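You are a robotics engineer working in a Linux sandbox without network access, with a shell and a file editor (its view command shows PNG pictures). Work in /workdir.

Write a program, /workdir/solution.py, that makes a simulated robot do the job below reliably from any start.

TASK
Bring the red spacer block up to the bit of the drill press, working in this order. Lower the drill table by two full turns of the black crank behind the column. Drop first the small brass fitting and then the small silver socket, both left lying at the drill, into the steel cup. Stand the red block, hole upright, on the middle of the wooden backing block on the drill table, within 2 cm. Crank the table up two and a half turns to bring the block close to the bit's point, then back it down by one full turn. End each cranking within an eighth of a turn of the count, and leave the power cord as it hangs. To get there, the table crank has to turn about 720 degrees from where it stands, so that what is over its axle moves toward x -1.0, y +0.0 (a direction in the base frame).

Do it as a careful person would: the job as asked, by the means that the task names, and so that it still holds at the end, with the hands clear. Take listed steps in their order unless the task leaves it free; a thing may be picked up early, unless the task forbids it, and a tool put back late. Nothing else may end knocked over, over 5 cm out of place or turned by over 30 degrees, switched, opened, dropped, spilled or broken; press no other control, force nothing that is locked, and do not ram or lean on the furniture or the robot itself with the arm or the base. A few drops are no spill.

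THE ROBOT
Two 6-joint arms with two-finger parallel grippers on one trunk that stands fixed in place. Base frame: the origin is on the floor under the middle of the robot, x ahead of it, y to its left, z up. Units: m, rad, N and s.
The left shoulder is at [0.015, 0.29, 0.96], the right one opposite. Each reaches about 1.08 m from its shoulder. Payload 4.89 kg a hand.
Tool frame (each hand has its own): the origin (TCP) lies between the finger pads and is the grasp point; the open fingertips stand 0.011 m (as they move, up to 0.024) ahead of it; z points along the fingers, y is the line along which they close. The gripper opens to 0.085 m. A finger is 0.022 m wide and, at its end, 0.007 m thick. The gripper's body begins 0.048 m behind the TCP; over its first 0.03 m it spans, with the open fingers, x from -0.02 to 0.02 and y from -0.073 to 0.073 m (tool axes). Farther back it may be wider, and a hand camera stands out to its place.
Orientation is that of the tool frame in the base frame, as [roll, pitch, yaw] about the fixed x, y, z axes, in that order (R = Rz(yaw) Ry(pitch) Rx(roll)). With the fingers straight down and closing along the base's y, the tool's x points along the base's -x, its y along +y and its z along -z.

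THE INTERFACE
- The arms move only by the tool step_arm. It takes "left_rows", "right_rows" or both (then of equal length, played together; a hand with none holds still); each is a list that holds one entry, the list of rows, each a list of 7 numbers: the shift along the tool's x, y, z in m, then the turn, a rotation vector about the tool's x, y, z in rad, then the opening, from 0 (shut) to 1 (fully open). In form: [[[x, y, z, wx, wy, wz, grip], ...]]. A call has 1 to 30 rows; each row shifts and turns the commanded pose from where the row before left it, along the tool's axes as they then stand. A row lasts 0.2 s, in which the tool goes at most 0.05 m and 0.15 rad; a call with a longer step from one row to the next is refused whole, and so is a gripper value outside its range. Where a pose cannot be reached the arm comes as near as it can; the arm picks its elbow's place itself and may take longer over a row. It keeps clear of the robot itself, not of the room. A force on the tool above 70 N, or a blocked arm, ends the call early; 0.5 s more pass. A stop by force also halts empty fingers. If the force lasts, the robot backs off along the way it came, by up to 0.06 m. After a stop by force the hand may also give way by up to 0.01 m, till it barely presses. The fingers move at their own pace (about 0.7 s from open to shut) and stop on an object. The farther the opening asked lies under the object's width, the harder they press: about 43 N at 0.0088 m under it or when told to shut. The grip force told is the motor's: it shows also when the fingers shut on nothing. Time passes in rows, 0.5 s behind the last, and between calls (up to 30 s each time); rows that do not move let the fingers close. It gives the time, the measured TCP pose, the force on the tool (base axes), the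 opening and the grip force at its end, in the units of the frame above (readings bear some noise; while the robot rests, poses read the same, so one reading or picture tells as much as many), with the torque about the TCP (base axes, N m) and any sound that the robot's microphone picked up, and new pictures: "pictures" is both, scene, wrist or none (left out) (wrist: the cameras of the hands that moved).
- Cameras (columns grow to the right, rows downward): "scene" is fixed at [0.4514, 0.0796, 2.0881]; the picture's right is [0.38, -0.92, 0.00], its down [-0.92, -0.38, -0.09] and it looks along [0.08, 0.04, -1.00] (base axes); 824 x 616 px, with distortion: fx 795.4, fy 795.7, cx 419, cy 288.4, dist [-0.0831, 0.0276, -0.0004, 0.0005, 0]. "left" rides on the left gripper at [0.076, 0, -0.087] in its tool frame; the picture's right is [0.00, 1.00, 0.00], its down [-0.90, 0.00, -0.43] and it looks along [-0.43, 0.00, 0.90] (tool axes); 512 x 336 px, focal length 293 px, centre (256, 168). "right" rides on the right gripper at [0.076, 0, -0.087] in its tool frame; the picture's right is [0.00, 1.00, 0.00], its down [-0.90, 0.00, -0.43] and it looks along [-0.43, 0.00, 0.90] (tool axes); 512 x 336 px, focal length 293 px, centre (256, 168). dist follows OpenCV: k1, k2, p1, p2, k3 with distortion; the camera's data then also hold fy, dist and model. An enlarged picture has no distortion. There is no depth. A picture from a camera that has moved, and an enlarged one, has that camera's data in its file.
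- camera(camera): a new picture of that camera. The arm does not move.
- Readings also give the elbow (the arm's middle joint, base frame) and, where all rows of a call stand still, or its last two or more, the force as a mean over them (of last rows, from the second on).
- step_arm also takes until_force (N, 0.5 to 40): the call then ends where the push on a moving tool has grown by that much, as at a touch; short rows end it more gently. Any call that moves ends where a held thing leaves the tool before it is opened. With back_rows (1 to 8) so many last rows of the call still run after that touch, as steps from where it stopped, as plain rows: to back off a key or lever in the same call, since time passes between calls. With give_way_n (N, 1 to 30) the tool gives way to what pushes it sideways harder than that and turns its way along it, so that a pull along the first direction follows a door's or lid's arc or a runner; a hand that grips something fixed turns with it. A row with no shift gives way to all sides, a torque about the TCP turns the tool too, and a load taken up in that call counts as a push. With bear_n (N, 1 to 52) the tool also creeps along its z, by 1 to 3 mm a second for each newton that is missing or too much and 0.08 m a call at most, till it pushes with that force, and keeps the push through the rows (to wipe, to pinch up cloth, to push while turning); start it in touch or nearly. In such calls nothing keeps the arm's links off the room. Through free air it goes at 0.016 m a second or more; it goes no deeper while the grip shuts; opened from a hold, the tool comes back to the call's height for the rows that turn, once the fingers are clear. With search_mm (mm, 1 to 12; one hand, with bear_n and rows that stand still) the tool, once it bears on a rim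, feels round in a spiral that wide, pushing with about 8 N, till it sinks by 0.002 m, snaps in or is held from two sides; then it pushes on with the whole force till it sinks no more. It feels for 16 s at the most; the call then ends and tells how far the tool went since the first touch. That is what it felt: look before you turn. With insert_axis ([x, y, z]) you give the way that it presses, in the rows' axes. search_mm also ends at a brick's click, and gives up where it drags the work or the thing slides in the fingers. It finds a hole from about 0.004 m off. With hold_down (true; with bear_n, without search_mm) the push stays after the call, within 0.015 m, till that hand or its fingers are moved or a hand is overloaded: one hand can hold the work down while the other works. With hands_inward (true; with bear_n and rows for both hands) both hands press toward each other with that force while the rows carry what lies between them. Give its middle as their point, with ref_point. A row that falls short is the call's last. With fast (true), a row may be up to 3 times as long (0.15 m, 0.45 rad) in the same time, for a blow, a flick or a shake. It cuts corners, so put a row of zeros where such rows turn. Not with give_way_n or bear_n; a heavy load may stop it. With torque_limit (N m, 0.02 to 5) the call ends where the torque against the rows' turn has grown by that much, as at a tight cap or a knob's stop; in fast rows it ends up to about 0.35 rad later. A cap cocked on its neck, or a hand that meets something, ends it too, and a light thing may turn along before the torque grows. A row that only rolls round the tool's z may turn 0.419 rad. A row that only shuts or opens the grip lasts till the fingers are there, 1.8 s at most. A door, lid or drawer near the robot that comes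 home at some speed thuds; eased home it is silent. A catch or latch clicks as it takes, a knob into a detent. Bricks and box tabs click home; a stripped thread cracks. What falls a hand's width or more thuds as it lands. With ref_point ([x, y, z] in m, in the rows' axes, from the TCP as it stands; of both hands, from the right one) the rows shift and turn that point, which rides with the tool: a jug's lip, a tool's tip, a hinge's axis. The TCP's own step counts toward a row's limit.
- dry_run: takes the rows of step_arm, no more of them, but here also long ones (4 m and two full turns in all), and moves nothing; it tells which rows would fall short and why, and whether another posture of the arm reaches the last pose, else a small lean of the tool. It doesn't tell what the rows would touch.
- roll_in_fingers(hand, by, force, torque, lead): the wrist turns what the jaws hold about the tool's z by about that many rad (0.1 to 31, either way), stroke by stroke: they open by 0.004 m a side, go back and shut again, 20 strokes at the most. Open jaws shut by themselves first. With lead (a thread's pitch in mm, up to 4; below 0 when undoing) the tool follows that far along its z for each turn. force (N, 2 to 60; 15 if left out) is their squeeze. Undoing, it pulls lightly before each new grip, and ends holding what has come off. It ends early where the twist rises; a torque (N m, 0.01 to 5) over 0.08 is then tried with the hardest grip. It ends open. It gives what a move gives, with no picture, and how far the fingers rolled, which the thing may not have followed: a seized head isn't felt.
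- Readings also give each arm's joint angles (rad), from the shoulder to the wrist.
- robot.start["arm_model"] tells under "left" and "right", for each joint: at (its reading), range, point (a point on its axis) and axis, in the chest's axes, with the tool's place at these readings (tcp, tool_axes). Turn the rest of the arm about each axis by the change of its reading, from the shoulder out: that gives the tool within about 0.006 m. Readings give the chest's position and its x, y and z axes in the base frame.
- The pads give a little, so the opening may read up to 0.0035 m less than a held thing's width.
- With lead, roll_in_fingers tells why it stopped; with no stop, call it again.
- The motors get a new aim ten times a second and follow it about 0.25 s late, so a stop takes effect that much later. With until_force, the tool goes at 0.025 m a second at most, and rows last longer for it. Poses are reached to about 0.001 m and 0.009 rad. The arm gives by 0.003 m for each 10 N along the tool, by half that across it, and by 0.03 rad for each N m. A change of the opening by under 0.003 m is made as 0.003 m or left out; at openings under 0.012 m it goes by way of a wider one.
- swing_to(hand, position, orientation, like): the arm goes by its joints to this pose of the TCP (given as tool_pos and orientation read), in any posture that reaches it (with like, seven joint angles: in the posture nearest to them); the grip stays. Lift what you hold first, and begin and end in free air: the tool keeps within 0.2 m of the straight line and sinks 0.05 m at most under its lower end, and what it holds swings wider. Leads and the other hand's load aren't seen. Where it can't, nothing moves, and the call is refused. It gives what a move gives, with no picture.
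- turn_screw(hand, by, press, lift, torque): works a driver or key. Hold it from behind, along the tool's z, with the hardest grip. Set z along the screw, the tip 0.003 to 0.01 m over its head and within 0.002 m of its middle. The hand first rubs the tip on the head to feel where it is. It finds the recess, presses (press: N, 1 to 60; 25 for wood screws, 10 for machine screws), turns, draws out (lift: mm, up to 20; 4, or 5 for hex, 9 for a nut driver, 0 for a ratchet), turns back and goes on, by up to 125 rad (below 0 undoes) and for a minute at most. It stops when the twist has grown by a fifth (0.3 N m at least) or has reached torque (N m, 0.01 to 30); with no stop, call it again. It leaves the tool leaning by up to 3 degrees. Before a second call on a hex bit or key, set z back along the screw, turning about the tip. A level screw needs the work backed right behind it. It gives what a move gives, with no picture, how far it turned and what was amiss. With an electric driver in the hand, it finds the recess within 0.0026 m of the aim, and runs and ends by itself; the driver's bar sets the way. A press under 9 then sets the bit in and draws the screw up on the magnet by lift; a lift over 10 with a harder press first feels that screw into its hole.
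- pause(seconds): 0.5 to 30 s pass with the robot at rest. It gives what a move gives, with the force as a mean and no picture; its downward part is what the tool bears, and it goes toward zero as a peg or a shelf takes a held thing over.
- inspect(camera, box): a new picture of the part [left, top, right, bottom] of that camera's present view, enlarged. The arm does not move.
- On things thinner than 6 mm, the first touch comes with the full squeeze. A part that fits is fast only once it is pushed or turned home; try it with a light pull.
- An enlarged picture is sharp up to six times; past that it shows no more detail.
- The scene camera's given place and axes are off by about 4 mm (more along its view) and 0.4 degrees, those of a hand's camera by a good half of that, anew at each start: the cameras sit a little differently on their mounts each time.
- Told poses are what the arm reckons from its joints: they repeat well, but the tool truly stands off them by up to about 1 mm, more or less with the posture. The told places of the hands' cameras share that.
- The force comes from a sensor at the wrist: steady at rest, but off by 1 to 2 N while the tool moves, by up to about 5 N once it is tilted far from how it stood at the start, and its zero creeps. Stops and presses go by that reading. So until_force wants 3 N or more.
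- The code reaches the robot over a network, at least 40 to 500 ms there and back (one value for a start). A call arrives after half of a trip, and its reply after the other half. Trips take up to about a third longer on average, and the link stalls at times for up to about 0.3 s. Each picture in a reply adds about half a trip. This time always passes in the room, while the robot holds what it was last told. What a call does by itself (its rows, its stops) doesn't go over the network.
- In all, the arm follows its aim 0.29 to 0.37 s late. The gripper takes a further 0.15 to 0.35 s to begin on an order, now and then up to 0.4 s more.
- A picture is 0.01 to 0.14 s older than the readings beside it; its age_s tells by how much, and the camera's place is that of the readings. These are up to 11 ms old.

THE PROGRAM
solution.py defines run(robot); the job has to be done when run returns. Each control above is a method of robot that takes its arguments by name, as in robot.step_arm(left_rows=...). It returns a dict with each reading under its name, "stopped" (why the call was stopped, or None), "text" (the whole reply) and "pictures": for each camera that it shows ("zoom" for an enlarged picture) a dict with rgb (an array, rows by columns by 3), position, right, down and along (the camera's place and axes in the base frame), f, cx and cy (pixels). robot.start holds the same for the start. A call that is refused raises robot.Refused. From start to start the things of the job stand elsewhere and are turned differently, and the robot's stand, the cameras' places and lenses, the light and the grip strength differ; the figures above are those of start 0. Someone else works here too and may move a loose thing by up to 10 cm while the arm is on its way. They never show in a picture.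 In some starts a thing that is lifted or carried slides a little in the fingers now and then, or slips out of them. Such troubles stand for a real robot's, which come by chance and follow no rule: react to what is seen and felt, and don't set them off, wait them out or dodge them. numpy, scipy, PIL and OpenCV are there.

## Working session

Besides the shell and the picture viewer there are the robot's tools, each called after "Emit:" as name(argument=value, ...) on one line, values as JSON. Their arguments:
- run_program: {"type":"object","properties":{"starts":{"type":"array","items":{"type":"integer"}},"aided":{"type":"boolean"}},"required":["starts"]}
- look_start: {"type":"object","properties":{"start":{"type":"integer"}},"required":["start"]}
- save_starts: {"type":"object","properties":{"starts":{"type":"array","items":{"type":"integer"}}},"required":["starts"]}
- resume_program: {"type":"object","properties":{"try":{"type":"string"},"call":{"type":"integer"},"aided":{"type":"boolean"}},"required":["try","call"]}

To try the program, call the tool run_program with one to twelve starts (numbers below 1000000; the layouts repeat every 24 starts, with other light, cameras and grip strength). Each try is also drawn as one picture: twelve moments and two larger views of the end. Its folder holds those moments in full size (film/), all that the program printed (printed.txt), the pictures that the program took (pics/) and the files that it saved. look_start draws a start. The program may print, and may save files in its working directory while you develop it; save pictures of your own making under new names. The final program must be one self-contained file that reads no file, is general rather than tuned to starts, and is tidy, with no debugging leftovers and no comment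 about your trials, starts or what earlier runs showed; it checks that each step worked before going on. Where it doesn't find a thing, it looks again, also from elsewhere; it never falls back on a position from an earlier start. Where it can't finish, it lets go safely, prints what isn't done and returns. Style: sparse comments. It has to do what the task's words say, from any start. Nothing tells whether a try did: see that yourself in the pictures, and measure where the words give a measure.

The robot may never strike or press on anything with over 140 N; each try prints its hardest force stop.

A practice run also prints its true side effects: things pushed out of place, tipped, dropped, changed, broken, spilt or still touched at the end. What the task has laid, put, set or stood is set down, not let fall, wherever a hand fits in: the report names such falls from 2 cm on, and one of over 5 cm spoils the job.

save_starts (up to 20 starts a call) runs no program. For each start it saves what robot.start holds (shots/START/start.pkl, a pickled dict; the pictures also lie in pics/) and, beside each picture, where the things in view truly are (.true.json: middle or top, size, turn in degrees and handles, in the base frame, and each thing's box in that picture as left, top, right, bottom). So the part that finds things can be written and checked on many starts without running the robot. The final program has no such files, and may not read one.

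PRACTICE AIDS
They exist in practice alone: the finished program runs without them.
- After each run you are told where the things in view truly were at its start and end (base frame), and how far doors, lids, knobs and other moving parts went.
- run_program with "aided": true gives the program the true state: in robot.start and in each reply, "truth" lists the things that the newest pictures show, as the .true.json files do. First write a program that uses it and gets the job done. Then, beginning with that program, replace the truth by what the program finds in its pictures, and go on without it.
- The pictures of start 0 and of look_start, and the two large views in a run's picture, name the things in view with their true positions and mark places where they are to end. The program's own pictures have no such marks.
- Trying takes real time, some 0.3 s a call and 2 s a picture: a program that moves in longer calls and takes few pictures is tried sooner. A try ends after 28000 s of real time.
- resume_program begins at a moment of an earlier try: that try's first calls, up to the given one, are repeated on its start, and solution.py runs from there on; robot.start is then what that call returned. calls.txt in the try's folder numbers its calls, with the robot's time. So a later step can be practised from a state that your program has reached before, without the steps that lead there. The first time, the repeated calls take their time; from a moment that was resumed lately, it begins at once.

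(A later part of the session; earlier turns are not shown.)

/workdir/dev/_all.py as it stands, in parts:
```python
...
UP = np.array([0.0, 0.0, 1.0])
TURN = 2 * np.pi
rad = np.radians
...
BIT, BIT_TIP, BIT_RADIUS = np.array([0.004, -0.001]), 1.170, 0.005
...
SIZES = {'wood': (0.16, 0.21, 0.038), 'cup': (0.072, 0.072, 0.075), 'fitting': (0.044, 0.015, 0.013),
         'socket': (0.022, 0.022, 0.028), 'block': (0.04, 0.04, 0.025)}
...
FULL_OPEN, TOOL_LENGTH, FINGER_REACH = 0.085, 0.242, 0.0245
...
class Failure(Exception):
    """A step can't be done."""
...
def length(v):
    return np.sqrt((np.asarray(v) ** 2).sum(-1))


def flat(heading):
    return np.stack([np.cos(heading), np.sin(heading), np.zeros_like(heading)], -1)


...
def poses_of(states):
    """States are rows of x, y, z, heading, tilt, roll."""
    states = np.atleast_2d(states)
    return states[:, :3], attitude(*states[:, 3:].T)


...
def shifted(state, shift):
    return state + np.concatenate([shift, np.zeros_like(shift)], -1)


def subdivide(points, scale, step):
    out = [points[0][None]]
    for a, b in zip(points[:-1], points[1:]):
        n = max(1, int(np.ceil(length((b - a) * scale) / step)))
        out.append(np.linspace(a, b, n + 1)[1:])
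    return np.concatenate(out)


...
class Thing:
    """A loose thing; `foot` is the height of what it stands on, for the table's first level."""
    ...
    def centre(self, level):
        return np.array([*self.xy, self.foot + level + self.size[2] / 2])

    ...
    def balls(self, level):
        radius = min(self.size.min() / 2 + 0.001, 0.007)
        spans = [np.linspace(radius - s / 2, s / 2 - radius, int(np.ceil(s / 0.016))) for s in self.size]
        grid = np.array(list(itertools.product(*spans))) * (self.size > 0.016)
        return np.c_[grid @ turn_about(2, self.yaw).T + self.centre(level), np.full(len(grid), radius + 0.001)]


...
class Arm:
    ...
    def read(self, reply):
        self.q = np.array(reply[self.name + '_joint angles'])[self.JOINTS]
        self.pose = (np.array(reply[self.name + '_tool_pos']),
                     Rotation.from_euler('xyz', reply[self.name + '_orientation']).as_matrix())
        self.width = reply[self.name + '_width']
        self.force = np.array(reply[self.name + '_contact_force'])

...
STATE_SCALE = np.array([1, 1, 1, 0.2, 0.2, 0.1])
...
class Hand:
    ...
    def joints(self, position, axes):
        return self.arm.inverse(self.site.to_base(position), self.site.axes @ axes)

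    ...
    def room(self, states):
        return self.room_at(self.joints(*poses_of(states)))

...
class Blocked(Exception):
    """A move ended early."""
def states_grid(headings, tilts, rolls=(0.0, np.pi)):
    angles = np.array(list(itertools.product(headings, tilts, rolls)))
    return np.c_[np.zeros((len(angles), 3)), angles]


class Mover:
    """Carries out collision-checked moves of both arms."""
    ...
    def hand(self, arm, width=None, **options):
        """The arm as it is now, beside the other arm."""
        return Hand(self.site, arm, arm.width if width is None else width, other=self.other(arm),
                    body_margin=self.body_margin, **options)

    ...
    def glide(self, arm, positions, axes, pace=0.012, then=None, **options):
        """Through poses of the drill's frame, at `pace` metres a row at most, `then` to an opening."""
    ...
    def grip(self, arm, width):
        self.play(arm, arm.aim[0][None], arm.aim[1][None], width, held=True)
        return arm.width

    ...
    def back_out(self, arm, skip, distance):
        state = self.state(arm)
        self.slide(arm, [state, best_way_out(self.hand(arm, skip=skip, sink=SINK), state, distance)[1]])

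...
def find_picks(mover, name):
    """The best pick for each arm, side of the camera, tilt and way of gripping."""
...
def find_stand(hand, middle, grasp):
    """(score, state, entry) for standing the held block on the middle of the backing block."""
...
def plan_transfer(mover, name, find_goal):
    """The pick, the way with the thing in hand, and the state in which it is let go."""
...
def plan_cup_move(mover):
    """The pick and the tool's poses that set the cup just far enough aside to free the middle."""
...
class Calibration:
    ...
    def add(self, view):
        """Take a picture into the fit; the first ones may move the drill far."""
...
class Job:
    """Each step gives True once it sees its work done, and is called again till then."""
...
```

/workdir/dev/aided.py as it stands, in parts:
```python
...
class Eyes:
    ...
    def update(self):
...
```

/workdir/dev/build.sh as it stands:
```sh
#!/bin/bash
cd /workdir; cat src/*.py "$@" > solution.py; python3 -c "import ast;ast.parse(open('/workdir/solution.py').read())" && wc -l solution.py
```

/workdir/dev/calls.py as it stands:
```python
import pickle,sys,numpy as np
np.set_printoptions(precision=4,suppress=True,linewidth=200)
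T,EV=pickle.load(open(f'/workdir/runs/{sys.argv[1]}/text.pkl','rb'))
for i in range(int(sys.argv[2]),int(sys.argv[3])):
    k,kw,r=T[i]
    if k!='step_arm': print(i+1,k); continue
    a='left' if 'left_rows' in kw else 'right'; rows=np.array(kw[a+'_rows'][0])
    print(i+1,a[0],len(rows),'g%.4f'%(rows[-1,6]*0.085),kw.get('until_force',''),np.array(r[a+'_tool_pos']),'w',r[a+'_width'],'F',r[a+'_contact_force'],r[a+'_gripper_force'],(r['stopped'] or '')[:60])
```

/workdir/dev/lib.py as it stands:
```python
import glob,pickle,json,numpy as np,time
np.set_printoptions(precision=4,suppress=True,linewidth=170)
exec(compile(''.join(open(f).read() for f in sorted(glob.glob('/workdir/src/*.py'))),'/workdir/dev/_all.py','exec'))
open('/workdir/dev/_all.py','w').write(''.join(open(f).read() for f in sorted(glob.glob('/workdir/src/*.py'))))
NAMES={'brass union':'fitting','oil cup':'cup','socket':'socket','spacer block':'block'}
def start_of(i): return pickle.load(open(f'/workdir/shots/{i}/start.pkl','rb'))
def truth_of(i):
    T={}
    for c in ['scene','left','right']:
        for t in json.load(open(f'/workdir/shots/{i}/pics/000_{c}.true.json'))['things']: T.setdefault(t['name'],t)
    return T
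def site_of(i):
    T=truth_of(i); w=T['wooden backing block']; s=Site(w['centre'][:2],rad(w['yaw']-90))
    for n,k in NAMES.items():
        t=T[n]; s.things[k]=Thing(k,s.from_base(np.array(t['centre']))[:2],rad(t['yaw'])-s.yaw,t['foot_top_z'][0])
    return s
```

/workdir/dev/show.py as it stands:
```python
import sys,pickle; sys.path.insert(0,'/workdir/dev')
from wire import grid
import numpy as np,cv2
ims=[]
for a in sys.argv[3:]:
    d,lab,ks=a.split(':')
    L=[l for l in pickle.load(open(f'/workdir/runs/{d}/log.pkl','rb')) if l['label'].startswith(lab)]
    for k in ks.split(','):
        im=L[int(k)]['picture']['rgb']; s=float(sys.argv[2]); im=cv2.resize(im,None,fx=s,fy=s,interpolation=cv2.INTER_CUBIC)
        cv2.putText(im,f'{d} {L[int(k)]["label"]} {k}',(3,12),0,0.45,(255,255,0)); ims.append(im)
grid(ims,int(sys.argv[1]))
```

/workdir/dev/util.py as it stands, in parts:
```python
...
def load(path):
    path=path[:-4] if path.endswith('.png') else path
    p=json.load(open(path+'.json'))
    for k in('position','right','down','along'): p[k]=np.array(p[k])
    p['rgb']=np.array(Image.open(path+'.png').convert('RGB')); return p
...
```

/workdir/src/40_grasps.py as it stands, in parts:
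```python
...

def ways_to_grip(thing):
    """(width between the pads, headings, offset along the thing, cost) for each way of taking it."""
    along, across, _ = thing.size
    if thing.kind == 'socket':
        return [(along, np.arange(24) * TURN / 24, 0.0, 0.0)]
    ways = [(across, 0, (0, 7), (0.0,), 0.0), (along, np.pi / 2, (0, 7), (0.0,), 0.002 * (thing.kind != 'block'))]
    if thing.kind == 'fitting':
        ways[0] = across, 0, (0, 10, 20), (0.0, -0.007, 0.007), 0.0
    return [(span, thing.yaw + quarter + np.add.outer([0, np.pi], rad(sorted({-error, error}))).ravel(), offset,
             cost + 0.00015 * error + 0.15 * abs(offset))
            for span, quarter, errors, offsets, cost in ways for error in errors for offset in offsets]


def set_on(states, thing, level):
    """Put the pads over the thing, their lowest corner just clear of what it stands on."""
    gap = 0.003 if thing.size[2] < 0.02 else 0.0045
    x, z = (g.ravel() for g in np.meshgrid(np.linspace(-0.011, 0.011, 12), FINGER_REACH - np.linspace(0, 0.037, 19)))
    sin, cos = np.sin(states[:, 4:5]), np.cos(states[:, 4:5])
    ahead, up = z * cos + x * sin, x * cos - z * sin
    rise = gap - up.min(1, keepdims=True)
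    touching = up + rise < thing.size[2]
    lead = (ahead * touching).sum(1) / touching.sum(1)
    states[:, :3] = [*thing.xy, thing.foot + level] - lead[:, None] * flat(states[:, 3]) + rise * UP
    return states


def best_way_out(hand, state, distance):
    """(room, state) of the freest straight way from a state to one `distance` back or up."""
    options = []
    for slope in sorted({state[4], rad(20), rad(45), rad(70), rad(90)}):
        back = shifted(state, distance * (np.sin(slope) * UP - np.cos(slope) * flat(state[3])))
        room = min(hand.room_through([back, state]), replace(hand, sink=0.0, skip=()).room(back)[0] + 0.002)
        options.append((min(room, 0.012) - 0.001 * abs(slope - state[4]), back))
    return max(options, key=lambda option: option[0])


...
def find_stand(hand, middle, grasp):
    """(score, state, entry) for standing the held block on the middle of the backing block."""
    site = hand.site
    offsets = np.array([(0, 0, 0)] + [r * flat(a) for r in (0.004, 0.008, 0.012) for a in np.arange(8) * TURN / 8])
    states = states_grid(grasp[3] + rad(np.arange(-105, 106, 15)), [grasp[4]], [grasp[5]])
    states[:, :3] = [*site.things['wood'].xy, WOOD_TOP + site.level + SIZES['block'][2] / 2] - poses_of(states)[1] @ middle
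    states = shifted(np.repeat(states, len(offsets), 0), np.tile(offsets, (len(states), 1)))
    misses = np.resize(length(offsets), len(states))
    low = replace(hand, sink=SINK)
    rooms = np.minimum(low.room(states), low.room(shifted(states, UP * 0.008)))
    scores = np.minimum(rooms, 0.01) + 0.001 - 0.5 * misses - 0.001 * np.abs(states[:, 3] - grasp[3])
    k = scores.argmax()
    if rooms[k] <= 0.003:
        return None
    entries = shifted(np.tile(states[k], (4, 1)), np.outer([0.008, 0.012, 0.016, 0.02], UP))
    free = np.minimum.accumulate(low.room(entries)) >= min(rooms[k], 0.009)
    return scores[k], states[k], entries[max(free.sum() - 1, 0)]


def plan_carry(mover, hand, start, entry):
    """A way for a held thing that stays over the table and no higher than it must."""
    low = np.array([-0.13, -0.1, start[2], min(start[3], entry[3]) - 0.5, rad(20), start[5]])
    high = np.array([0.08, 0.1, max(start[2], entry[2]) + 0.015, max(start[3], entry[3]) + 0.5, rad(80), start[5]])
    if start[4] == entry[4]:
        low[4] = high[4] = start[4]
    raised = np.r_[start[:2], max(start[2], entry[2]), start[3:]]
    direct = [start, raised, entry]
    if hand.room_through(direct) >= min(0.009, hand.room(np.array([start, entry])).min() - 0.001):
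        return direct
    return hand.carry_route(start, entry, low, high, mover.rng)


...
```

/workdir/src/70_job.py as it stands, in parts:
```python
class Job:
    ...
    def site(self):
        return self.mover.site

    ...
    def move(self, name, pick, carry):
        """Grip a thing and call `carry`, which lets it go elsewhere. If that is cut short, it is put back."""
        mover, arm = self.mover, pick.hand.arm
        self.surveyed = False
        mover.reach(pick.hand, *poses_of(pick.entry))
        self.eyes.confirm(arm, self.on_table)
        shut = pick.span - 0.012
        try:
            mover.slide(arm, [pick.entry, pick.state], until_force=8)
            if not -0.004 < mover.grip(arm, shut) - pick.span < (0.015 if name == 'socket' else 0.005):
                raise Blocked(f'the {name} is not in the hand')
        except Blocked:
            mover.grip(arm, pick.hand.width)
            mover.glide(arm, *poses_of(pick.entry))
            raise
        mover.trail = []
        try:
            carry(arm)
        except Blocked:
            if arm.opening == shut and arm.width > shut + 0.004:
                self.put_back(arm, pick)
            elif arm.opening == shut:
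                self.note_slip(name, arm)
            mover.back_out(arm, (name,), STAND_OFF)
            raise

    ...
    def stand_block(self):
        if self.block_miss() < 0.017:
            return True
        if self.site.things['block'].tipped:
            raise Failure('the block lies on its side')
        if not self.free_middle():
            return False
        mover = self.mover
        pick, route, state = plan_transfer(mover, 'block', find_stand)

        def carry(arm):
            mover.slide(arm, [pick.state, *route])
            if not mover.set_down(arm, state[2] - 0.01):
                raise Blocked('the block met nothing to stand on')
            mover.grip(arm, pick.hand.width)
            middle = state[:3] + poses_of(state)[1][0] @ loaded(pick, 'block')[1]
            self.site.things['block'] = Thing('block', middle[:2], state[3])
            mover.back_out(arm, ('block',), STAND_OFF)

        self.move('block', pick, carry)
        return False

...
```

```bash
cd /workdir; cp -r src /tmp/src_backup_2; python3 - <<'E'
def sub(p,a,b,n=1):
    s=open(p).read(); assert s.count(a)>=1,(p,a); open(p,'w').write(s.replace(a,b))
k='src/40_grasps.py'; j='src/70_job.py'
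s=open(k).read(); a=s.index('def ways_to_grip'); b=s.index('def best_way_out')
s=s[:a]+'''def ways_to_grip(thing):
    """(width between the pads, headings, offset along the thing, cost) for each way of taking it."""
    along, across, _ = thing.size
    if thing.kind == 'socket':
        return [(along, np.arange(24) * TURN / 24, 0.0, 0.0)]
    if thing.kind == 'fitting':
        ways = [(across, 0, (0, 10, 20), (0.0, -0.007, 0.007), 0.0), (along, 90, (0, 7), (0.0,), 0.002),
                (0.026, 0, (33,), (0.0,), 0.006), (0.038, 0, (48,), (0.0,), 0.005), (along, 90, (22,), (0.0,), 0.008)]
    else:
        ways = [(across, quarter, (0, 7), (0.0,), 0.0) for quarter in ((0,) if thing.tipped else (0, 90))]
    return [(span, thing.yaw + rad(quarter + np.add.outer([0, 180], sorted({-skew, skew}))).ravel(), offset,
             cost + 0.00015 * skew + 0.15 * abs(offset))
            for span, quarter, skews, offsets, cost in ways for skew in skews for offset in offsets]


def set_on(states, thing, level):
    """Put the pads over the thing, their lowest corner just clear of the face that it stands or is to stand on."""
    thickness, gap = SIZES[thing.kind][2], 0.002 if thing.kind == 'fitting' else 0.0045
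    x, z = (g.ravel() for g in np.meshgrid(np.linspace(-0.011, 0.011, 12), FINGER_REACH - np.linspace(0, 0.037, 19)))
    sin, cos = np.sin(states[:, 4:5]), np.cos(states[:, 4:5])
    ahead, down = (z * cos + x * sin, flat(states[:, 3])), (z * sin - x * cos, -UP)
    (deep, inward), (wide, sideways) = (ahead, down) if thing.tipped else (down, ahead)
    depth = thickness / 2 - gap - deep.max(1, keepdims=True)
    touching = deep + depth > -thickness / 2
    lead = (wide * touching).sum(1, keepdims=True) / touching.sum(1, keepdims=True)
    states[:, :3] = thing.centre(level) + depth * inward - lead * sideways
    return states


'''+s[b:]
open(k,'w').write(s)
sub(k,'''    states = states_grid(grasp[3] + rad(np.arange(-105, 106, 15)), [grasp[4]], [grasp[5]])
''','''    tilt, rolls = grasp[4], [grasp[5]]
    if site.things['block'].tipped:      # half a roll of the slanted hand turns the block by a quarter
        tilt, rolls = np.pi / 2 - tilt, grasp[5] + np.array([-np.pi, np.pi])
    states = states_grid(grasp[3] + rad(np.arange(-105, 106, 15)), [tilt], rolls)
''')
E
grep -n "def find_stand" -A22 src/40_grasps.py
```

```text
112:def find_stand(hand, middle, grasp):
113-    """(score, state, entry) for standing the held block on the middle of the backing block."""
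114-    site = hand.site
115-    offsets = np.array([(0, 0, 0)] + [r * flat(a) for r in (0.004, 0.008, 0.012) for a in np.arange(8) * TURN / 8])
116-    tilt, rolls = grasp[4], [grasp[5]]
117-    if site.things['block'].tipped:      # half a roll of the slanted hand turns the block by a quarter
118-        tilt, rolls = np.pi / 2 - tilt, grasp[5] + np.array([-np.pi, np.pi])
119-    states = states_grid(grasp[3] + rad(np.arange(-105, 106, 15)), [tilt], rolls)
120-    states[:, :3] = [*site.things['wood'].xy, WOOD_TOP + site.level + SIZES['block'][2] / 2] - poses_of(states)[1] @ middle
121-    states = shifted(np.repeat(states, len(offsets), 0), np.tile(offsets, (len(states), 1)))
122-    misses = np.resize(length(offsets), len(states))
123-    low = replace(hand, sink=SINK)
124-    rooms = np.minimum(low.room(states), low.room(shifted(states, UP * 0.008)))
125-    scores = np.minimum(rooms, 0.01) + 0.001 - 0.5 * misses - 0.001 * np.abs(states[:, 3] - grasp[3])
126-    k = scores.argmax()
127-    if rooms[k] <= 0.003:
128-        return None
129-    entries = shifted(np.tile(states[k], (4, 1)), np.outer([0.008, 0.012, 0.016, 0.02], UP))
130-    free = np.minimum.accumulate(low.room(entries)) >= min(rooms[k], 0.009)
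131-    return scores[k], states[k], entries[max(free.sum() - 1, 0)]
132-
133-
134-def plan_carry(mover, hand, start, entry):
```

```bash
cd /workdir; python3 - <<'E'
def sub(p,a,b,n=1):
    s=open(p).read(); assert s.count(a)>=1,(p,a); open(p,'w').write(s.replace(a,b))
k='src/40_grasps.py'; j='src/70_job.py'
sub(k,'''    tilt, rolls = grasp[4], [grasp[5]]
    if site.things['block'].tipped:      # half a roll of the slanted hand turns the block by a quarter
        tilt, rolls = np.pi / 2 - tilt, grasp[5] + np.array([-np.pi, np.pi])
    states = states_grid(grasp[3] + rad(np.arange(-105, 106, 15)), [tilt], rolls)
''','''    tipped = site.things['block'].tipped      # then half a roll of the slanted hand turns it upright
    tilt, roll = (np.pi / 2 - grasp[4], grasp[5] + np.pi) if tipped else grasp[4:]
    states = states_grid(grasp[3] + rad(np.arange(-105, 106, 15)), [tilt], [roll])
''')
sub(k,'''        return None
    entries = shifted(''','''        return None
    wrist = hand.arm.side * hand.joints(*poses_of([grasp, states[k]]))[:, 5]
    if tipped and wrist[1] < wrist[0]:
        states[k, 5] -= TURN
    entries = shifted(''')
sub(k,'''    low = np.array([-0.13, -0.1, start[2], min(start[3], entry[3]) - 0.5, rad(20), start[5]])
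    high = np.array([0.08, 0.1, max(start[2], entry[2]) + 0.015, max(start[3], entry[3]) + 0.5, rad(80), start[5]])
    if start[4] == entry[4]:
        low[4] = high[4] = start[4]
    raised = np.r_[start[:2], max(start[2], entry[2]), start[3:]]
    direct = [start, raised, entry]
''','''    top = max(start[2], entry[2])
    low = np.array([-0.13, -0.1, start[2], min(start[3], entry[3]) - 0.5, rad(20), start[5]])
    high = np.array([0.08, 0.1, top + 0.015, max(start[3], entry[3]) + 0.5, rad(80), start[5]])
    if start[5] != entry[5]:
        high[2] += 0.03
    elif start[4] == entry[4]:
        low[4] = high[4] = start[4]
    direct = [start, np.r_[start[:2], top, start[3:]], entry]
''')
sub(j,'''        shut = pick.span - 0.012
''','''        narrowest = min(pick.span, SIZES[name][1])
        shut = narrowest - 0.012
''')
sub(j,'''            if not -0.004 < mover.grip(arm, shut) - pick.span < (0.015 if name == 'socket' else 0.005):''',
'''            if not narrowest - 0.004 < mover.grip(arm, shut) < pick.span + (0.015 if name == 'socket' else 0.005):''')
sub(j,'''        if self.site.things['block'].tipped:
            raise Failure('the block lies on its side')
''','')
E
export OMP_NUM_THREADS=1; timeout 570 python3 dev/mc.py tipped 0 40 > dev/o1.txt 2>&1 & timeout 570 python3 dev/mc.py fitting 0 50 > dev/o2.txt 2>&1; wait; cat dev/o1.txt dev/o2.txt
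```

```text
15 nopick [-112.    6.] yaw 283 table cup [33. 45.]
9 nopick [-109.  -68.] yaw 111 table cup [14. 67.]
9 nopick [-102.   40.] yaw 313 table cup [14. 67.]
block 37 / 40 time [3.1478 5.7825]
5 nopick [101.   9.] yaw 209 table cup [52. 75.]
9 nopick [103. -30.] yaw 15 table cup [14. 67.]
3 nopick [ 99. -17.] yaw 278 table cup [37. 51.]
21 nopick [103. -49.] yaw 281 table cup [52. 75.]
fitting 46 / 50 time [ 5.5005 17.7138]
```

```bash
cd /workdir; cat > dev/mc2.py <<'E'
exec(open('/workdir/dev/lib.py').read())
import sys
class R: pass
seed,n=int(sys.argv[1]),int(sys.argv[2]); rng=np.random.default_rng(seed); good=0
for it in range(n):
    i=int(rng.integers(24)); r=R(); r.start=start_of(i); m=Mover(r); m.site=s=site_of(i); m.active=m.arms[0]; s.crank=-2*TURN
    old=s.things['cup']
    for _ in range(1000):
        xy=old.xy+rng.uniform(0.02,0.1)*flat(np.array(rng.uniform(0,TURN)))[:2]
        if (np.abs(xy)>np.array([0.062,0.087])).any() or 0.027<length(xy-BIT)<0.041: continue
        if all((length(s.things[k].balls(s.level)[:,:2]-xy)>0.04).all() for k in('fitting','socket','block')): break
    s.things['cup']=Thing('cup',xy); step='cup'
    try:
        if length(xy)<0.042: s.things['cup'].xy=plan_cup_move(m)[2]
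        for step in('fitting','socket','block'):
            plan_transfer(m,step,find_stand if step=='block' else find_drop); del s.things[step]
        good+=1
    except Failure: print(i,step,'nopick' if step!='cup' and not find_picks(m,step) else 'noway','cup',(xy*1000).round(),(s.things['cup'].xy*1000).round(),(s.things[step].xy*1000).round(),flush=True)
    if it%10==9: print(good,'/',it+1,flush=True)
E
export OMP_NUM_THREADS=1; timeout 570 python3 dev/mc.py block 0 60 > dev/o1.txt 2>&1 & timeout 570 python3 dev/mc2.py 0 40 > dev/o2.txt 2>&1; wait; cat dev/o1.txt dev/o2.txt
cat > dev/tm.py <<'E'
import pickle,glob,numpy as np
for d in sorted(glob.glob('/workdir/runs/0*')):
    try: L=pickle.load(open(d+'/log.pkl','rb'))
    except Exception: continue
    if not L or 'truth' not in L[0]: continue
    o=[]
    for i in range(1,len(L)):
        for n in ('brass union','oil cup','socket','spacer block'):
            a,b=L[i-1]['truth'].get(n),L[i]['truth'].get(n)
            if a and b and np.linalg.norm(np.subtract(a['centre'],b['centre'])[:2])>0.015 and not(L[i]['label'].startswith('confirm') and L[i-1]['label'].startswith('confirm')): o.append((i,L[i]['label'],n,a['centre'],b['centre'],a['yaw'],b['yaw']))
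    if o: print(d[-12:],o)
E
python3 dev/tm.py | cut -c1-260
```

```text
1 nopick [-106.   70.] yaw 317 table cup [52. 75.]
block 59 / 60 time [ 3.083  14.4349]
13 cup noway cup [ 5. -4.] [ 5. -4.] [ 5. -4.]
21 fitting noway cup [32. 54.] [32. 54.] [ 57. -47.]
8 / 10
3 fitting nopick cup [47. 30.] [47. 30.] [ 33. -20.]
17 / 20
27 / 30
15 block noway cup [-14.  16.] [19. 41.] [-125.   29.]
```

```bash
cd /workdir; ls -d runs/*start16; for d in runs/*start16; do ls $d | tr '\n' ' '; echo; head -c 400 $d/printed.txt; echo; done; python3 - <<'E'
import pickle,glob
for d in glob.glob('/workdir/runs/*start16'):
    try: L=pickle.load(open(d+'/log.pkl','rb'))
    except Exception as e: print(d,e); continue
    print(d,[(l['label'][:5],l['clock'],l['truth'].get('spacer block',{}).get('centre')) for l in L[:8]])
E
```

```text
runs/007_start16
runs/010_start16
runs/011_start16
calls.txt err.npy film film.png log.pkl pics printed.txt solution.py 
Traceback (most recent call last):
  File "solution.py", line 1046, in run
    Job(robot).run()
    ~~~~~~~~~~~~~~^^
  File "solution.py", line 953, in run
    self.eyes.survey()
    ~~~~~~~~~~~~~~~~^^
  File "solution.py", line 1019, in survey
    m.reach(hand, p[0], a[0])
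    ~~~~~~~^^^^^^^^^^^^^^^^^^
  File "solution.py", line 580, in reach
    self.travel(arm, hand.joints(position[None], axes[
calls.txt err.npy film film.png log.pkl pics printed.txt solution.py text.pkl 
le "solution.py", line 961, in run | File "solution.py", line 1027, in survey | File "solution.py", line 591, in reach | File "solution.py", line 569, in travel | File "solution.py", line 510, in play <run_path>.Blocked: the left arm would fall short

calls.txt err.npy film film.png log.pkl pics printed.txt solution.py text.pkl 

/workdir/runs/010_start16 [('start', 0.0, [0.393, 0.872, 1.106]), ('start', 0.0, [0.393, 0.872, 1.106]), ('start', 0.0, [0.393, 0.872, 1.106]), ('surve', None, [0.393, 0.872, 1.106]), ('surve', None, [0.393, 0.872, 1.106]), ('surve', None, [0.393, 0.872, 1.106]), ('crank', None, [0.393, 0.872, 1.106]), ('crank', None, [0.393, 0.872, 1.076])]
/workdir/runs/011_start16 [('start', 0.0, [0.393, 0.872, 1.106]), ('start', 0.0, [0.393, 0.872, 1.106]), ('start', 0.0, [0.393, 0.872, 1.106])]
/workdir/runs/007_start16 [('start', 0.0, [0.393, 0.872, 1.106]), ('start', 0.0, [0.393, 0.872, 1.106]), ('start', 0.0, [0.393, 0.872, 1.106]), ('surve', None, [0.393, 0.872, 1.106]), ('surve', None, [0.393, 0.872, 1.106]), ('surve', None, [0.393, 0.872, 1.106]), ('crank', None, [0.393, 0.872, 1.106]), ('crank', None, [0.393, 0.872, 1.076])]
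```

```bash
cd /workdir; cat > dev/inject.py <<'E'


_slide, _plan, _find_wood, _find_handle, _st, _run2 = Mover.slide, plan_transfer, find_wood, find_handle, Job.stroke, run
INJ = dict(n=0, strokes=0, handle=0)


def tip_goal(hand, middle, grasp):
    block = hand.site.things['block']
    block.tipped = True
    goal = find_stand(replace(hand, load=hand.load[:1] * 0 + (0, 0, -0.05, 0.001)), middle, grasp)
    block.tipped = False
    if goal:
        state = shifted(goal[1], np.r_[INJ['offset'], 0.022])
        if hand.room(state)[0] > 0.004:
            return goal[0], state, state


def plan_transfer(mover, name, find_goal):
    mode = INJ['todo'][name].pop(0) if INJ['todo'][name] else None
    INJ['mode'] = mode
    if mode == 'tip':
        for k in range(3):
            INJ['offset'] = INJ['rng'].uniform((-0.05, -0.06), (0.0, 0.02))
            try:
                return _plan(mover, name, tip_goal)
            except Failure:
                pass
        INJ['mode'] = 'open'
    return _plan(mover, name, find_goal)


def slide(self, arm, states, **options):
    mode = INJ.get('mode')
    if mode and len(states) >= 3:
        INJ['mode'] = None
        dense = subdivide(states, STATE_SCALE, 0.011)
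        k = len(dense) if mode == 'tip' else int(len(dense) * INJ['rng'].uniform(0.3, 1)) + 1
        self.glide(arm, *poses_of(dense[1:k]))
        shut = arm.opening
        if mode != 'stop':
            self.grip(arm, arm.width + 0.015)
            if mode == 'tip':
                self.back_out(arm, ('block',), 0.06)
            self.grip(arm, shut)
        raise Blocked('INJ %s at %s' % (mode, ((dense[k - 1, :3] - (0, 0, 1.101)) * 1000).round()))
    _slide(self, arm, states, **options)


def find_wood(view):
    INJ['n'] += 1
    q, xy, yaw = _find_wood(view)
    return (0.1 if INJ['n'] == 1 and INJ['wood'] else q), xy, yaw


def find_handle(view, site, spread):
    INJ['handle'] += 1
    if INJ['handle'] == INJ['bad_handle']:
        return None
    a = _find_handle(view, site, spread)
    if spread > 60:
        print('far handle', a if a is None else np.degrees(a - site.crank).round(), end='; ')
    return a


def stroke(self, *a):
    _st(self, *a)
    INJ['strokes'] += 1
    if INJ['strokes'] in INJ['bad_strokes']:
        raise Blocked('INJ stroke')


Mover.slide, Job.stroke = slide, stroke


def run(robot):
    rng = INJ['rng'] = np.random.default_rng(int(robot.start['pictures']['scene']['rgb'].sum()))
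    INJ.update(todo=dict(fitting=[rng.choice(['stop', 'open', 'open'])], socket=[rng.choice(['stop', 'open', 'open'])], block=[rng.choice(['stop', 'open', 'open']), 'tip']),
               wood=rng.random() < 0.4, bad_handle=rng.integers(1, 9), bad_strokes=rng.integers(1, 45, 2))
    _run2(robot)
E
cat > dev/fake.py <<'E'
E
dev/build.sh dev/trace.py dev/inject.py; python3 - <<'E'
exec(open('/workdir/dev/lib.py').read())
src=open('/workdir/dev/inject.py').read()
exec(src)
class R: pass
for i in (0,5,9):
    r=R(); r.start=start_of(i); m=Mover(r); m.site=s=site_of(i); m.active=m.arms[0]; s.crank=-2*TURN; del s.things['fitting'],s.things['socket']
    INJ.update(rng=np.random.default_rng(i),todo=dict(block=['tip']))
    p,route,st=plan_transfer(m,'block',find_stand); print(INJ['mode'],p.state,st,len(route))
E
```

```text
1851 solution.py
tip [-0.1335  0.029   1.0926  6.2832  0.7854  0.    ] [-0.0353 -0.0384  1.144   6.2832  0.7854 -3.1416] 5
tip [-0.1335  0.029   1.0926  6.2832  0.7854  0.    ] [-0.0269  0.0046  1.144   6.2832  0.7854 -3.1416] 5
tip [-0.1335  0.029   1.0926  6.2832  0.7854  0.    ] [-0.0213 -0.0456  1.144   6.8068  0.7854 -3.1416] 4
```

Emit:
run_program(starts=[16,264,265,268,271,272,277,278,279,281])

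```text
start 16: the program ran to its end; ended at 1342 s after 539 calls; force stops 0; side effects: none; picture: runs/015_start16/film.png
truly, at the start (base frame, m): table crank middle [0.247, 1.173, 1.013], turned to -0.0 degrees (shut -2160.0, open 720.0); brass union middle [0.554, 0.968, 1.138], turned -61.0 degrees; oil cup middle [0.485, 1.022, 1.169], turned -119.0 degrees; socket middle [0.457, 0.89, 1.145], turned 173.0 degrees; spacer block middle [0.393, 0.872, 1.106], turned 135.0 degrees; wooden backing block middle [0.502, 0.94, 1.112], turned 135.0 degrees
truly, at the end (base frame, m): table crank middle [0.247, 1.173, 1.12], turned to -180.1 degrees (shut -2160.0, open 720.0); oil cup middle [0.485, 1.022, 1.162], turned -118.0 degrees; socket middle [0.481, 1.031, 1.143], turned -173.0 degrees; spacer block middle [0.501, 0.94, 1.136], turned 131.0 degrees; wooden backing block middle [0.502, 0.94, 1.105], turned 135.0 degrees
truly, parts that move: table crank turns from -2160 (shut) to 720 (open) degrees: -0 at the start, -722.4 to 176.9 on the way, -180.1 at the end; drill chuck turns from 0 (shut) to 360 (open) degrees: 0 at the start, 0 to 0 on the way, 0 at the end; drill quill slides from 0 (shut) to 90 (open) mm: -0 at the start, -0 to -0 on the way, -0 at the end; drill feed handle turns from 0 (shut) to 150 (open) degrees: -0 at the start, -0 to -0 on the way, -0 at the end; drill table slides from -90 (shut) to 30 (open) mm: -0 at the start, -30.1 to 7.4 on the way, -7.5 at the end; belt guard lid turns from 0 (shut) to 100 (open) degrees: -0 at the start, -0 to -0 on the way, -0 at the end
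#38 crank_to[-2]: INJ stroke
far handle 0.0; #146 drop_in_cup['fitting']: INJ stop at [-60.  14.  99.]
#204 drop_in_cup['socket']: INJ stop at [-53.  26.  68.]
#260 stand_block[]: INJ open at [-9. -0. 37.]
#289 stand_block[]: INJ tip at [-27. -16.  43.]
stand_block miss 2; #365 crank_to[0.5]: INJ stroke
check_end miss 1; strokes 76 maxF [10. 20.  2.]

start 264: the program ran to its end; ended at 1170 s after 470 calls; force stops 0; side effects: none; picture: runs/015_start264/film.png
truly, at the start (base frame, m): table crank middle [0.704, 0.305, 1.013], turned to -0.0 degrees (shut -2160.0, open 720.0); brass union middle [0.72, -0.044, 1.138], turned 158.0 degrees; oil cup middle [0.772, 0.035, 1.169], turned 90.0 degrees; socket middle [0.664, -0.099, 1.145], turned -89.0 degrees; spacer block middle [0.595, -0.011, 1.106], turned 90.0 degrees; wooden backing block middle [0.72, -0.04, 1.112], turned 90.0 degrees; drill chuck middle [0.724, -0.041, 1.331], turned to 0.0 degrees (shut 0.0, open 360.0)
truly, at the end (base frame, m): table crank middle [0.703, 0.305, 1.12], turned to -180.5 degrees (shut -2160.0, open 720.0); brass union middle [0.77, 0.03, 1.135], turned -164.0 degrees; oil cup middle [0.771, 0.026, 1.162], turned 89.0 degrees; socket middle [0.773, 0.014, 1.15], turned -44.0 degrees; spacer block middle [0.722, -0.04, 1.136], turned 86.0 degrees; wooden backing block middle [0.72, -0.04, 1.105], turned 90.0 degrees
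truly, parts that move: table crank turns from -2160 (shut) to 720 (open) degrees: -0 at the start, -721.1 to 177.9 on the way, -180.5 at the end; drill chuck turns from 0 (shut) to 360 (open) degrees: 0 at the start, 0 to 0 on the way, 0 at the end; drill table slides from -90 (shut) to 30 (open) mm: -0 at the start, -30 to 7.4 on the way, -7.5 at the end
#0 get_bearings[]: the drill table is not in sight
#43 crank_to[-2]: INJ stroke
#123 drop_in_cup['fitting']: INJ stop at [ 26.  76. 127.]
#187 drop_in_cup['socket']: INJ stop at [ 17.  57. 120.]
#244 stand_block[]: stopped in row 11 (left hand): the held thing left the tool; the comma
#280 stand_block[]: INJ tip at [-28.  17.  43.]
stand_block miss 3; #359 crank_to[0.5]: INJ stroke
far handle 0.0; check_end miss 4; strokes 44 maxF [ 8. 23.  2.]

start 265: the program ran to its end; ended at 1435 s after 538 calls; force stops 0; side effects: none; picture: runs/015_start265/film.png
truly, at the start (base frame, m): table crank middle [0.654, 0.305, 1.013], turned to -0.0 degrees (shut -2160.0, open 720.0); brass union middle [0.675, -0.105, 1.138], turned -173.0 degrees; oil cup middle [0.722, 0.035, 1.169], turned 90.0 degrees; socket middle [0.602, -0.006, 1.145], turned -10.0 degrees; spacer block middle [0.545, -0.011, 1.106], turned 90.0 degrees; wooden backing block middle [0.67, -0.04, 1.112], turned 90.0 degrees; drill chuck middle [0.674, -0.041, 1.331], turned to 0.0 degrees (shut 0.0, open 360.0)
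truly, at the end (base frame, m): table crank middle [0.651, 0.305, 1.12], turned to -182.7 degrees (shut -2160.0, open 720.0); brass union middle [0.722, 0.049, 1.134], turned -169.0 degrees; oil cup middle [0.724, 0.042, 1.161], turned 89.0 degrees; socket middle [0.73, 0.027, 1.142], turned 37.0 degrees; spacer block middle [0.677, -0.038, 1.136], turned 99.0 degrees; wooden backing block middle [0.67, -0.04, 1.105], turned 90.0 degrees
truly, parts that move: table crank turns from -2160 (shut) to 720 (open) degrees: -0 at the start, -721.7 to 176 on the way, -182.7 at the end; drill chuck turns from 0 (shut) to 360 (open) degrees: 0 at the start, 0 to 0 on the way, 0 at the end; drill table slides from -90 (shut) to 30 (open) mm: -0 at the start, -30.1 to 7.3 on the way, -7.6 at the end; belt guard lid turns from 0 (shut) to 100 (open) degrees: -0 at the start, -0 to -0 on the way, -0 at the end; drill feed handle turns from 0 (shut) to 150 (open) degrees: -0 at the start, -0 to -0 on the way, -0 at the end
#84 crank_to[-2]: INJ stroke
#141 drop_in_cup['fitting']: INJ stop at [ 16.  65. 126.]
#203 drop_in_cup['socket']: INJ stop at [-76.  34. 111.]
#263 stand_block[]: INJ stop at [-123.   27.   37.]
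#297 stand_block[]: INJ tip at [-63. -18.  43.]
#314 survey 4 views []
stand_block miss 9; #364 crank_to[0.5]: INJ stroke
far handle 0.0; check_end miss 9; strokes 68 maxF [13. 22.  2.]

start 268: the program ran to its end; ended at 559 s after 217 calls; force stops 0; side effects: none; picture: runs/015_start268/film.png
truly, at the start (base frame, m): table crank middle [0.754, 0.305, 1.013], turned to -0.0 degrees (shut -2160.0, open 720.0); brass union middle [0.78, -0.056, 1.138], turned 54.0 degrees; oil cup middle [0.797, 0.026, 1.169], turned 85.0 degrees; socket middle [0.72, -0.036, 1.145], turned -2.0 degrees; spacer block middle [0.645, -0.011, 1.106], turned 90.0 degrees; wooden backing block middle [0.77, -0.04, 1.112], turned 90.0 degrees; drill chuck middle [0.774, -0.041, 1.331], turned to 0.0 degrees (shut 0.0, open 360.0)
truly, at the end (base frame, m): table crank middle [0.753, 0.305, 0.983], turned to -719.5 degrees (shut -2160.0, open 720.0); brass union middle [0.793, 0.017, 1.112], turned -19.0 degrees; oil cup middle [0.796, 0.024, 1.139], turned 86.0 degrees; socket middle [0.78, 0.122, 1.062], turned -90.0 degrees; spacer block middle [0.645, -0.011, 1.076], turned 90.0 degrees; wooden backing block middle [0.77, -0.04, 1.083], turned 90.0 degrees
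truly, parts that move: table crank turns from -2160 (shut) to 720 (open) degrees: -0 at the start, -719.5 to -0 on the way, -719.5 at the end; drill chuck turns from 0 (shut) to 360 (open) degrees: 0 at the start, 0 to 0 on the way, 0 at the end; drill table slides from -90 (shut) to 30 (open) mm: -0 at the start, -30 to -0 on the way, -30 at the end
#0 get_bearings[]: the drill table is not in sight
#63 crank_to[-2]: INJ stroke
#117 drop_in_cup['fitting']: INJ stop at [-20. -28.  52.]
#174 drop_in_cup['socket']: INJ open at [-30.  84. 114.]
#215 survey 9 views ['socket']
Stopped: the socket is not in sight. Not done: drop the socket into the cup; stand the red block on the middle; raise the table by two and a half turns; lower the table by one turn; check the block at the end
strokes 13 maxF [11. 12.  4.]

start 271: the program ran to its end; ended at 1278 s after 481 calls; force stops 0; side effects: none; picture: runs/015_start271/film.png
truly, at the start (base frame, m): table crank middle [0.854, 0.305, 1.013], turned to -0.0 degrees (shut -2160.0, open 720.0); brass union middle [0.812, 0.025, 1.138], turned 152.0 degrees; oil cup middle [0.911, 0.025, 1.169], turned 59.0 degrees; socket middle [0.836, -0.075, 1.145], turned 11.0 degrees; spacer block middle [0.745, -0.011, 1.106], turned 90.0 degrees; wooden backing block middle [0.87, -0.04, 1.112], turned 90.0 degrees
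truly, at the end (base frame, m): table crank middle [0.853, 0.305, 1.12], turned to -180.4 degrees (shut -2160.0, open 720.0); brass union middle [0.905, 0.016, 1.135], turned 148.0 degrees; oil cup middle [0.91, 0.023, 1.162], turned 60.0 degrees; socket middle [0.917, 0.029, 1.142], turned -1.0 degrees; spacer block middle [0.871, -0.04, 1.136], turned 100.0 degrees; wooden backing block middle [0.87, -0.04, 1.105], turned 90.0 degrees
truly, parts that move: table crank turns from -2160 (shut) to 720 (open) degrees: -0 at the start, -722.2 to 177.5 on the way, -180.4 at the end; drill chuck turns from 0 (shut) to 360 (open) degrees: 0 at the start, 0 to 0 on the way, 0 at the end; drill table slides from -90 (shut) to 30 (open) mm: -0 at the start, -30.1 to 7.4 on the way, -7.5 at the end; drill feed handle turns from 0 (shut) to 150 (open) degrees: -0 at the start, -0 to -0 on the way, -0 at the end
#61 crank_to[-2]: INJ stroke
far handle 0.0; #125 drop_in_cup['fitting']: INJ open at [-66.  71. 127.]
#186 drop_in_cup['socket']: INJ open at [ 32.  62. 122.]
#225 survey 9 views ['socket']
#239 stand_block[]: INJ open at [-71.  14.  38.]
#273 stand_block[]: INJ tip at [-25.  15.  43.]
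stand_block miss 2; #344 crank_to[0.5]: INJ stroke
check_end miss 3; strokes 48 maxF [ 8. 18.  7.]

start 272: the program ran to its end; ended at 430 s after 183 calls; force stops 0; side effects: union on the floor; picture: runs/015_start272/film.png
truly, at the start (base frame, m): table crank middle [0.654, 0.305, 1.013], turned to -0.0 degrees (shut -2160.0, open 720.0); brass union middle [0.617, 0.021, 1.138], turned 49.0 degrees; oil cup middle [0.722, 0.035, 1.169], turned 90.0 degrees; socket middle [0.643, -0.106, 1.145], turned -137.0 degrees; spacer block middle [0.545, -0.011, 1.106], turned 90.0 degrees; wooden backing block middle [0.67, -0.04, 1.112], turned 90.0 degrees; drill chuck middle [0.674, -0.041, 1.331], turned to 0.0 degrees (shut 0.0, open 360.0)
truly, at the end (base frame, m): table crank middle [0.653, 0.305, 0.983], turned to -718.9 degrees (shut -2160.0, open 720.0); brass union middle [0.503, 0.359, 0.007], turned -21.0 degrees; oil cup middle [0.722, 0.035, 1.139], turned 90.0 degrees; socket middle [0.573, -0.046, 1.074], turned -7.0 degrees; spacer block middle [0.544, -0.011, 1.076], turned 89.0 degrees; wooden backing block middle [0.67, -0.04, 1.083], turned 90.0 degrees
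truly, parts that move: table crank turns from -2160 (shut) to 720 (open) degrees: -0 at the start, -718.9 to -0 on the way, -718.9 at the end; drill chuck turns from 0 (shut) to 360 (open) degrees: 0 at the start, 0 to 0 on the way, 0 at the end; drill table slides from -90 (shut) to 30 (open) mm: -0 at the start, -30 to -0 on the way, -30 at the end
#67 crank_to[-2]: INJ stroke
far handle 0.0; #117 drop_in_cup['fitting']: INJ open at [  5.  69. 127.]
#151 survey 9 views ['fitting']
#163 drop_in_cup['socket']: INJ open at [-52.  -9.  68.]
Stopped: no way to move the socket. Not done: drop the socket into the cup; stand the red block on the middle; raise the table by two and a half turns; lower the table by one turn; check the block at the end
strokes 17 maxF [ 5. 10.  2.]

start 277: the program ran to its end; ended at 1273 s after 464 calls; force stops 0; side effects: none; picture: runs/015_start277/film.png
truly, at the start (base frame, m): table crank middle [0.754, 0.305, 1.013], turned to -0.0 degrees (shut -2160.0, open 720.0); brass union middle [0.735, 0.028, 1.138], turned 6.0 degrees; oil cup middle [0.819, 0.015, 1.169], turned -10.0 degrees; socket middle [0.746, -0.08, 1.145], turned -113.0 degrees; spacer block middle [0.645, -0.011, 1.106], turned 90.0 degrees; wooden backing block middle [0.77, -0.04, 1.112], turned 90.0 degrees; drill chuck middle [0.774, -0.041, 1.331], turned to 0.0 degrees (shut 0.0, open 360.0)
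truly, at the end (base frame, m): table crank middle [0.755, 0.305, 1.12], turned to -179.2 degrees (shut -2160.0, open 720.0); brass union middle [0.814, 0.008, 1.135], turned -24.0 degrees; oil cup middle [0.817, 0.008, 1.162], turned -10.0 degrees; socket middle [0.816, -0.005, 1.153], turned -148.0 degrees; spacer block middle [0.77, -0.042, 1.137], turned 117.0 degrees; wooden backing block middle [0.77, -0.04, 1.105], turned 90.0 degrees
truly, parts that move: table crank turns from -2160 (shut) to 720 (open) degrees: -0 at the start, -721.6 to 176.8 on the way, -179.2 at the end; drill chuck turns from 0 (shut) to 360 (open) degrees: 0 at the start, 0 to 0 on the way, 0 at the end; drill table slides from -90 (shut) to 30 (open) mm: -0 at the start, -30.1 to 7.4 on the way, -7.5 at the end; drill feed handle turns from 0 (shut) to 150 (open) degrees: -0 at the start, -0 to -0 on the way, -0 at the end
#0 get_bearings[]: the drill table is not in sight
#30 crank_to[-2]: INJ stroke
far handle 0.0; #122 drop_in_cup['fitting']: INJ stop at [-46.  68. 105.]
#186 drop_in_cup['socket']: INJ stop at [-12.  87. 115.]
#244 stand_block[]: stopped in row 6 (left hand): the held thing left the tool; the comman
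#278 stand_block[]: INJ tip at [-44. -46.  43.]
stand_block miss 3; #389 crank_to[0.5]: INJ stroke
check_end miss 3; strokes 42 maxF [11. 24.  2.]

start 278: the program ran to its end; ended at 353 s after 144 calls; force stops 0; side effects: none; picture: runs/015_start278/film.png
truly, at the start (base frame, m): table crank middle [0.804, 0.305, 1.013], turned to -0.0 degrees (shut -2160.0, open 720.0); brass union middle [0.77, 0.045, 1.138], turned -180.0 degrees; oil cup middle [0.856, 0.003, 1.169], turned 144.0 degrees; socket middle [0.765, -0.02, 1.145], turned -180.0 degrees; spacer block middle [0.695, -0.011, 1.106], turned 90.0 degrees; wooden backing block middle [0.82, -0.04, 1.112], turned 90.0 degrees; drill chuck middle [0.824, -0.041, 1.331], turned to 0.0 degrees (shut 0.0, open 360.0)
truly, at the end (base frame, m): table crank middle [0.803, 0.305, 0.983], turned to -719.1 degrees (shut -2160.0, open 720.0); brass union middle [0.781, -0.021, 1.108], turned 140.0 degrees; oil cup middle [0.856, 0.003, 1.139], turned 144.0 degrees; socket middle [0.761, -0.035, 1.116], turned -164.0 degrees; spacer block middle [0.695, -0.011, 1.076], turned 90.0 degrees; wooden backing block middle [0.82, -0.04, 1.083], turned 90.0 degrees
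truly, parts that move: table crank turns from -2160 (shut) to 720 (open) degrees: -0 at the start, -719.1 to -0 on the way, -719.1 at the end; drill chuck turns from 0 (shut) to 360 (open) degrees: 0 at the start, 0 to 0 on the way, 0 at the end; drill table slides from -90 (shut) to 30 (open) mm: -0 at the start, -30 to -0 on the way, -30 at the end
#70 crank_to[-2]: INJ stroke
#124 drop_in_cup['fitting']: INJ open at [-40.  77. 127.]
Stopped: no way to move the fitting. Not done: drop the brass fitting into the cup; drop the socket into the cup; stand the red block on the middle; raise the table by two and a half turns; lower the table by one turn; check the block at the end
strokes 17 maxF [ 6. 11.  4.]

start 279: the program ran to its end; ended at 881 s after 340 calls; force stops 0; side effects: none; picture: runs/015_start279/film.png
truly, at the start (base frame, m): table crank middle [0.704, 0.305, 1.013], turned to -0.0 degrees (shut -2160.0, open 720.0); brass union middle [0.653, -0.005, 1.138], turned 62.0 degrees; oil cup middle [0.753, 0.005, 1.169], turned -156.0 degrees; socket middle [0.658, -0.066, 1.145], turned -179.0 degrees; spacer block middle [0.595, -0.011, 1.106], turned 90.0 degrees; wooden backing block middle [0.72, -0.04, 1.112], turned 90.0 degrees; drill chuck middle [0.724, -0.041, 1.331], turned to 0.0 degrees (shut 0.0, open 360.0)
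truly, at the end (base frame, m): table crank middle [0.705, 0.305, 0.983], turned to -720.8 degrees (shut -2160.0, open 720.0); brass union middle [0.598, 0.069, 1.07], turned 142.0 degrees; oil cup middle [0.754, 0.004, 1.139], turned -156.0 degrees; socket middle [0.763, -0.002, 1.116], turned -138.0 degrees; spacer block middle [0.595, -0.011, 1.076], turned 90.0 degrees; wooden backing block middle [0.72, -0.04, 1.082], turned 90.0 degrees
truly, parts that move: table crank turns from -2160 (shut) to 720 (open) degrees: -0 at the start, -720.8 to -0 on the way, -720.8 at the end; drill chuck turns from 0 (shut) to 360 (open) degrees: 0 at the start, 0 to 0 on the way, 0 at the end; drill table slides from -90 (shut) to 30 (open) mm: -0 at the start, -30 to -0 on the way, -30 at the end
#43 crank_to[-2]: INJ stroke
#85 crank_to[-2]: INJ stroke
#118 drop_in_cup['fitting']: INJ open at [-28.  41. 127.]
#170 drop_in_cup['socket']: the socket has been moved
#196 drop_in_cup['socket']: the socket is not in the hand
#220 drop_in_cup['socket']: the socket is not in the hand
#244 drop_in_cup['socket']: the socket is not in the hand
#268 drop_in_cup['socket']: the socket is not in the hand
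#288 drop_in_cup['socket']: the socket has been moved
#314 drop_in_cup['socket']: the socket is not in the hand
#338 drop_in_cup['socket']: the socket is not in the hand
Stopped: the socket is not in the hand. Not done: drop the socket into the cup; stand the red block on the middle; raise the table by two and a half turns; lower the table by one turn; check the block at the end
strokes 17 maxF [ 6. 11.  2.]

start 281: the program ran to its end; ended at 605 s after 226 calls; force stops 0; side effects: socket on the floor; picture: runs/015_start281/film.png
truly, at the start (base frame, m): table crank middle [0.754, 0.305, 1.013], turned to -0.0 degrees (shut -2160.0, open 720.0); brass union middle [0.741, -0.047, 1.138], turned -73.0 degrees; oil cup middle [0.822, 0.035, 1.169], turned 90.0 degrees; socket middle [0.792, -0.076, 1.145], turned 161.0 degrees; spacer block middle [0.645, -0.011, 1.106], turned 90.0 degrees; wooden backing block middle [0.77, -0.04, 1.112], turned 90.0 degrees; drill chuck middle [0.774, -0.041, 1.331], turned to 0.0 degrees (shut 0.0, open 360.0)
truly, at the end (base frame, m): table crank middle [0.754, 0.305, 0.983], turned to -719.8 degrees (shut -2160.0, open 720.0); brass union middle [0.826, 0.026, 1.112], turned -134.0 degrees; oil cup middle [0.82, 0.031, 1.139], turned 91.0 degrees; socket middle [0.79, 0.505, 0.01], turned -66.0 degrees; spacer block middle [0.645, -0.011, 1.076], turned 90.0 degrees; wooden backing block middle [0.77, -0.04, 1.083], turned 90.0 degrees
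truly, parts that move: table crank turns from -2160 (shut) to 720 (open) degrees: -0 at the start, -719.8 to -0 on the way, -719.8 at the end; drill chuck turns from 0 (shut) to 360 (open) degrees: 0 at the start, 0 to 0 on the way, 0 at the end; drill table slides from -90 (shut) to 30 (open) mm: -0 at the start, -30 to -0 on the way, -30 at the end; drill feed handle turns from 0 (shut) to 150 (open) degrees: -0 at the start, -0 to -0 on the way, -0 at the end
#49 crank_to[-2]: INJ stroke
#120 drop_in_cup['fitting']: INJ open at [  5.  54. 123.]
#181 drop_in_cup['socket']: INJ open at [-48. -15.  83.]
#224 survey 9 views ['socket']
Stopped: the socket is not in sight. Not done: drop the socket into the cup; stand the red block on the middle; raise the table by two and a half turns; lower the table by one turn; check the block at the end
strokes 17 maxF [ 6. 12.  4.]
```

```bash
cd /workdir; python3 - <<'E'
import pickle,numpy as np
np.set_printoptions(precision=3,suppress=True)
for r,c in (('279',118),('278',124),('272',163)):
    L=pickle.load(open(f'runs/015_start{r}/log.pkl','rb')); S=[l for l in L if l['label']=='survey']
    k=[i for i,l in enumerate(S) if l['call']>c][:3]; print(r,k)
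    for l in [l for l in L if l['call']>S[k[-1]]['call']][:1]: print({a:(b[0],round(float(np.degrees(b[1])))) for a,b in l['things'].items()})
E
python3 dev/calls.py 015_start279 138 146
```

```text
279 [6, 7, 8]
{'wood': (array([0., 0.]), 0), 'cup': (array([0.034, 0.045]), 0), 'block': (array([-0.125,  0.029]), 2), 'fitting': (array([-0.058, -0.025]), 90), 'socket': (array([-0.107,  0.106]), 27)}
278 [6, 7, 8]
272 [15, 16, 17]
139 r 19 g0.0660  [ 0.6116 -0.0661  1.1591] w 0.0659 F [-1.6, 2.4, 1.4] 0.0 
140 camera
141 r 5 g0.0660 8 [ 0.6509 -0.0665  1.1279] w 0.0659 F [-1.9, 2.9, 0.9] 0.1 
142 r 1 g0.0030  [ 0.6509 -0.0664  1.1279] w 0.0209 F [-1.8, 3.0, 1.3] 35.4 
143 dry_run
144 r 28 g0.0030  [0.7444 0.0095 1.2286] w 0.0209 F [-0.5, 2.8, 1.5] 36.4 
145 camera
146 r 2 g0.0030 8 [0.7444 0.0098 1.2113] w 0.0209 F [-0.8, 2.6, 1.2] 35.6 
```

```bash
cd /workdir; python3 dev/show.py 3 1 015_start279:survey:6,7,8 015_start278:survey:6,7,8 015_start272:survey:15,16,17
```

```text
(no output)
```

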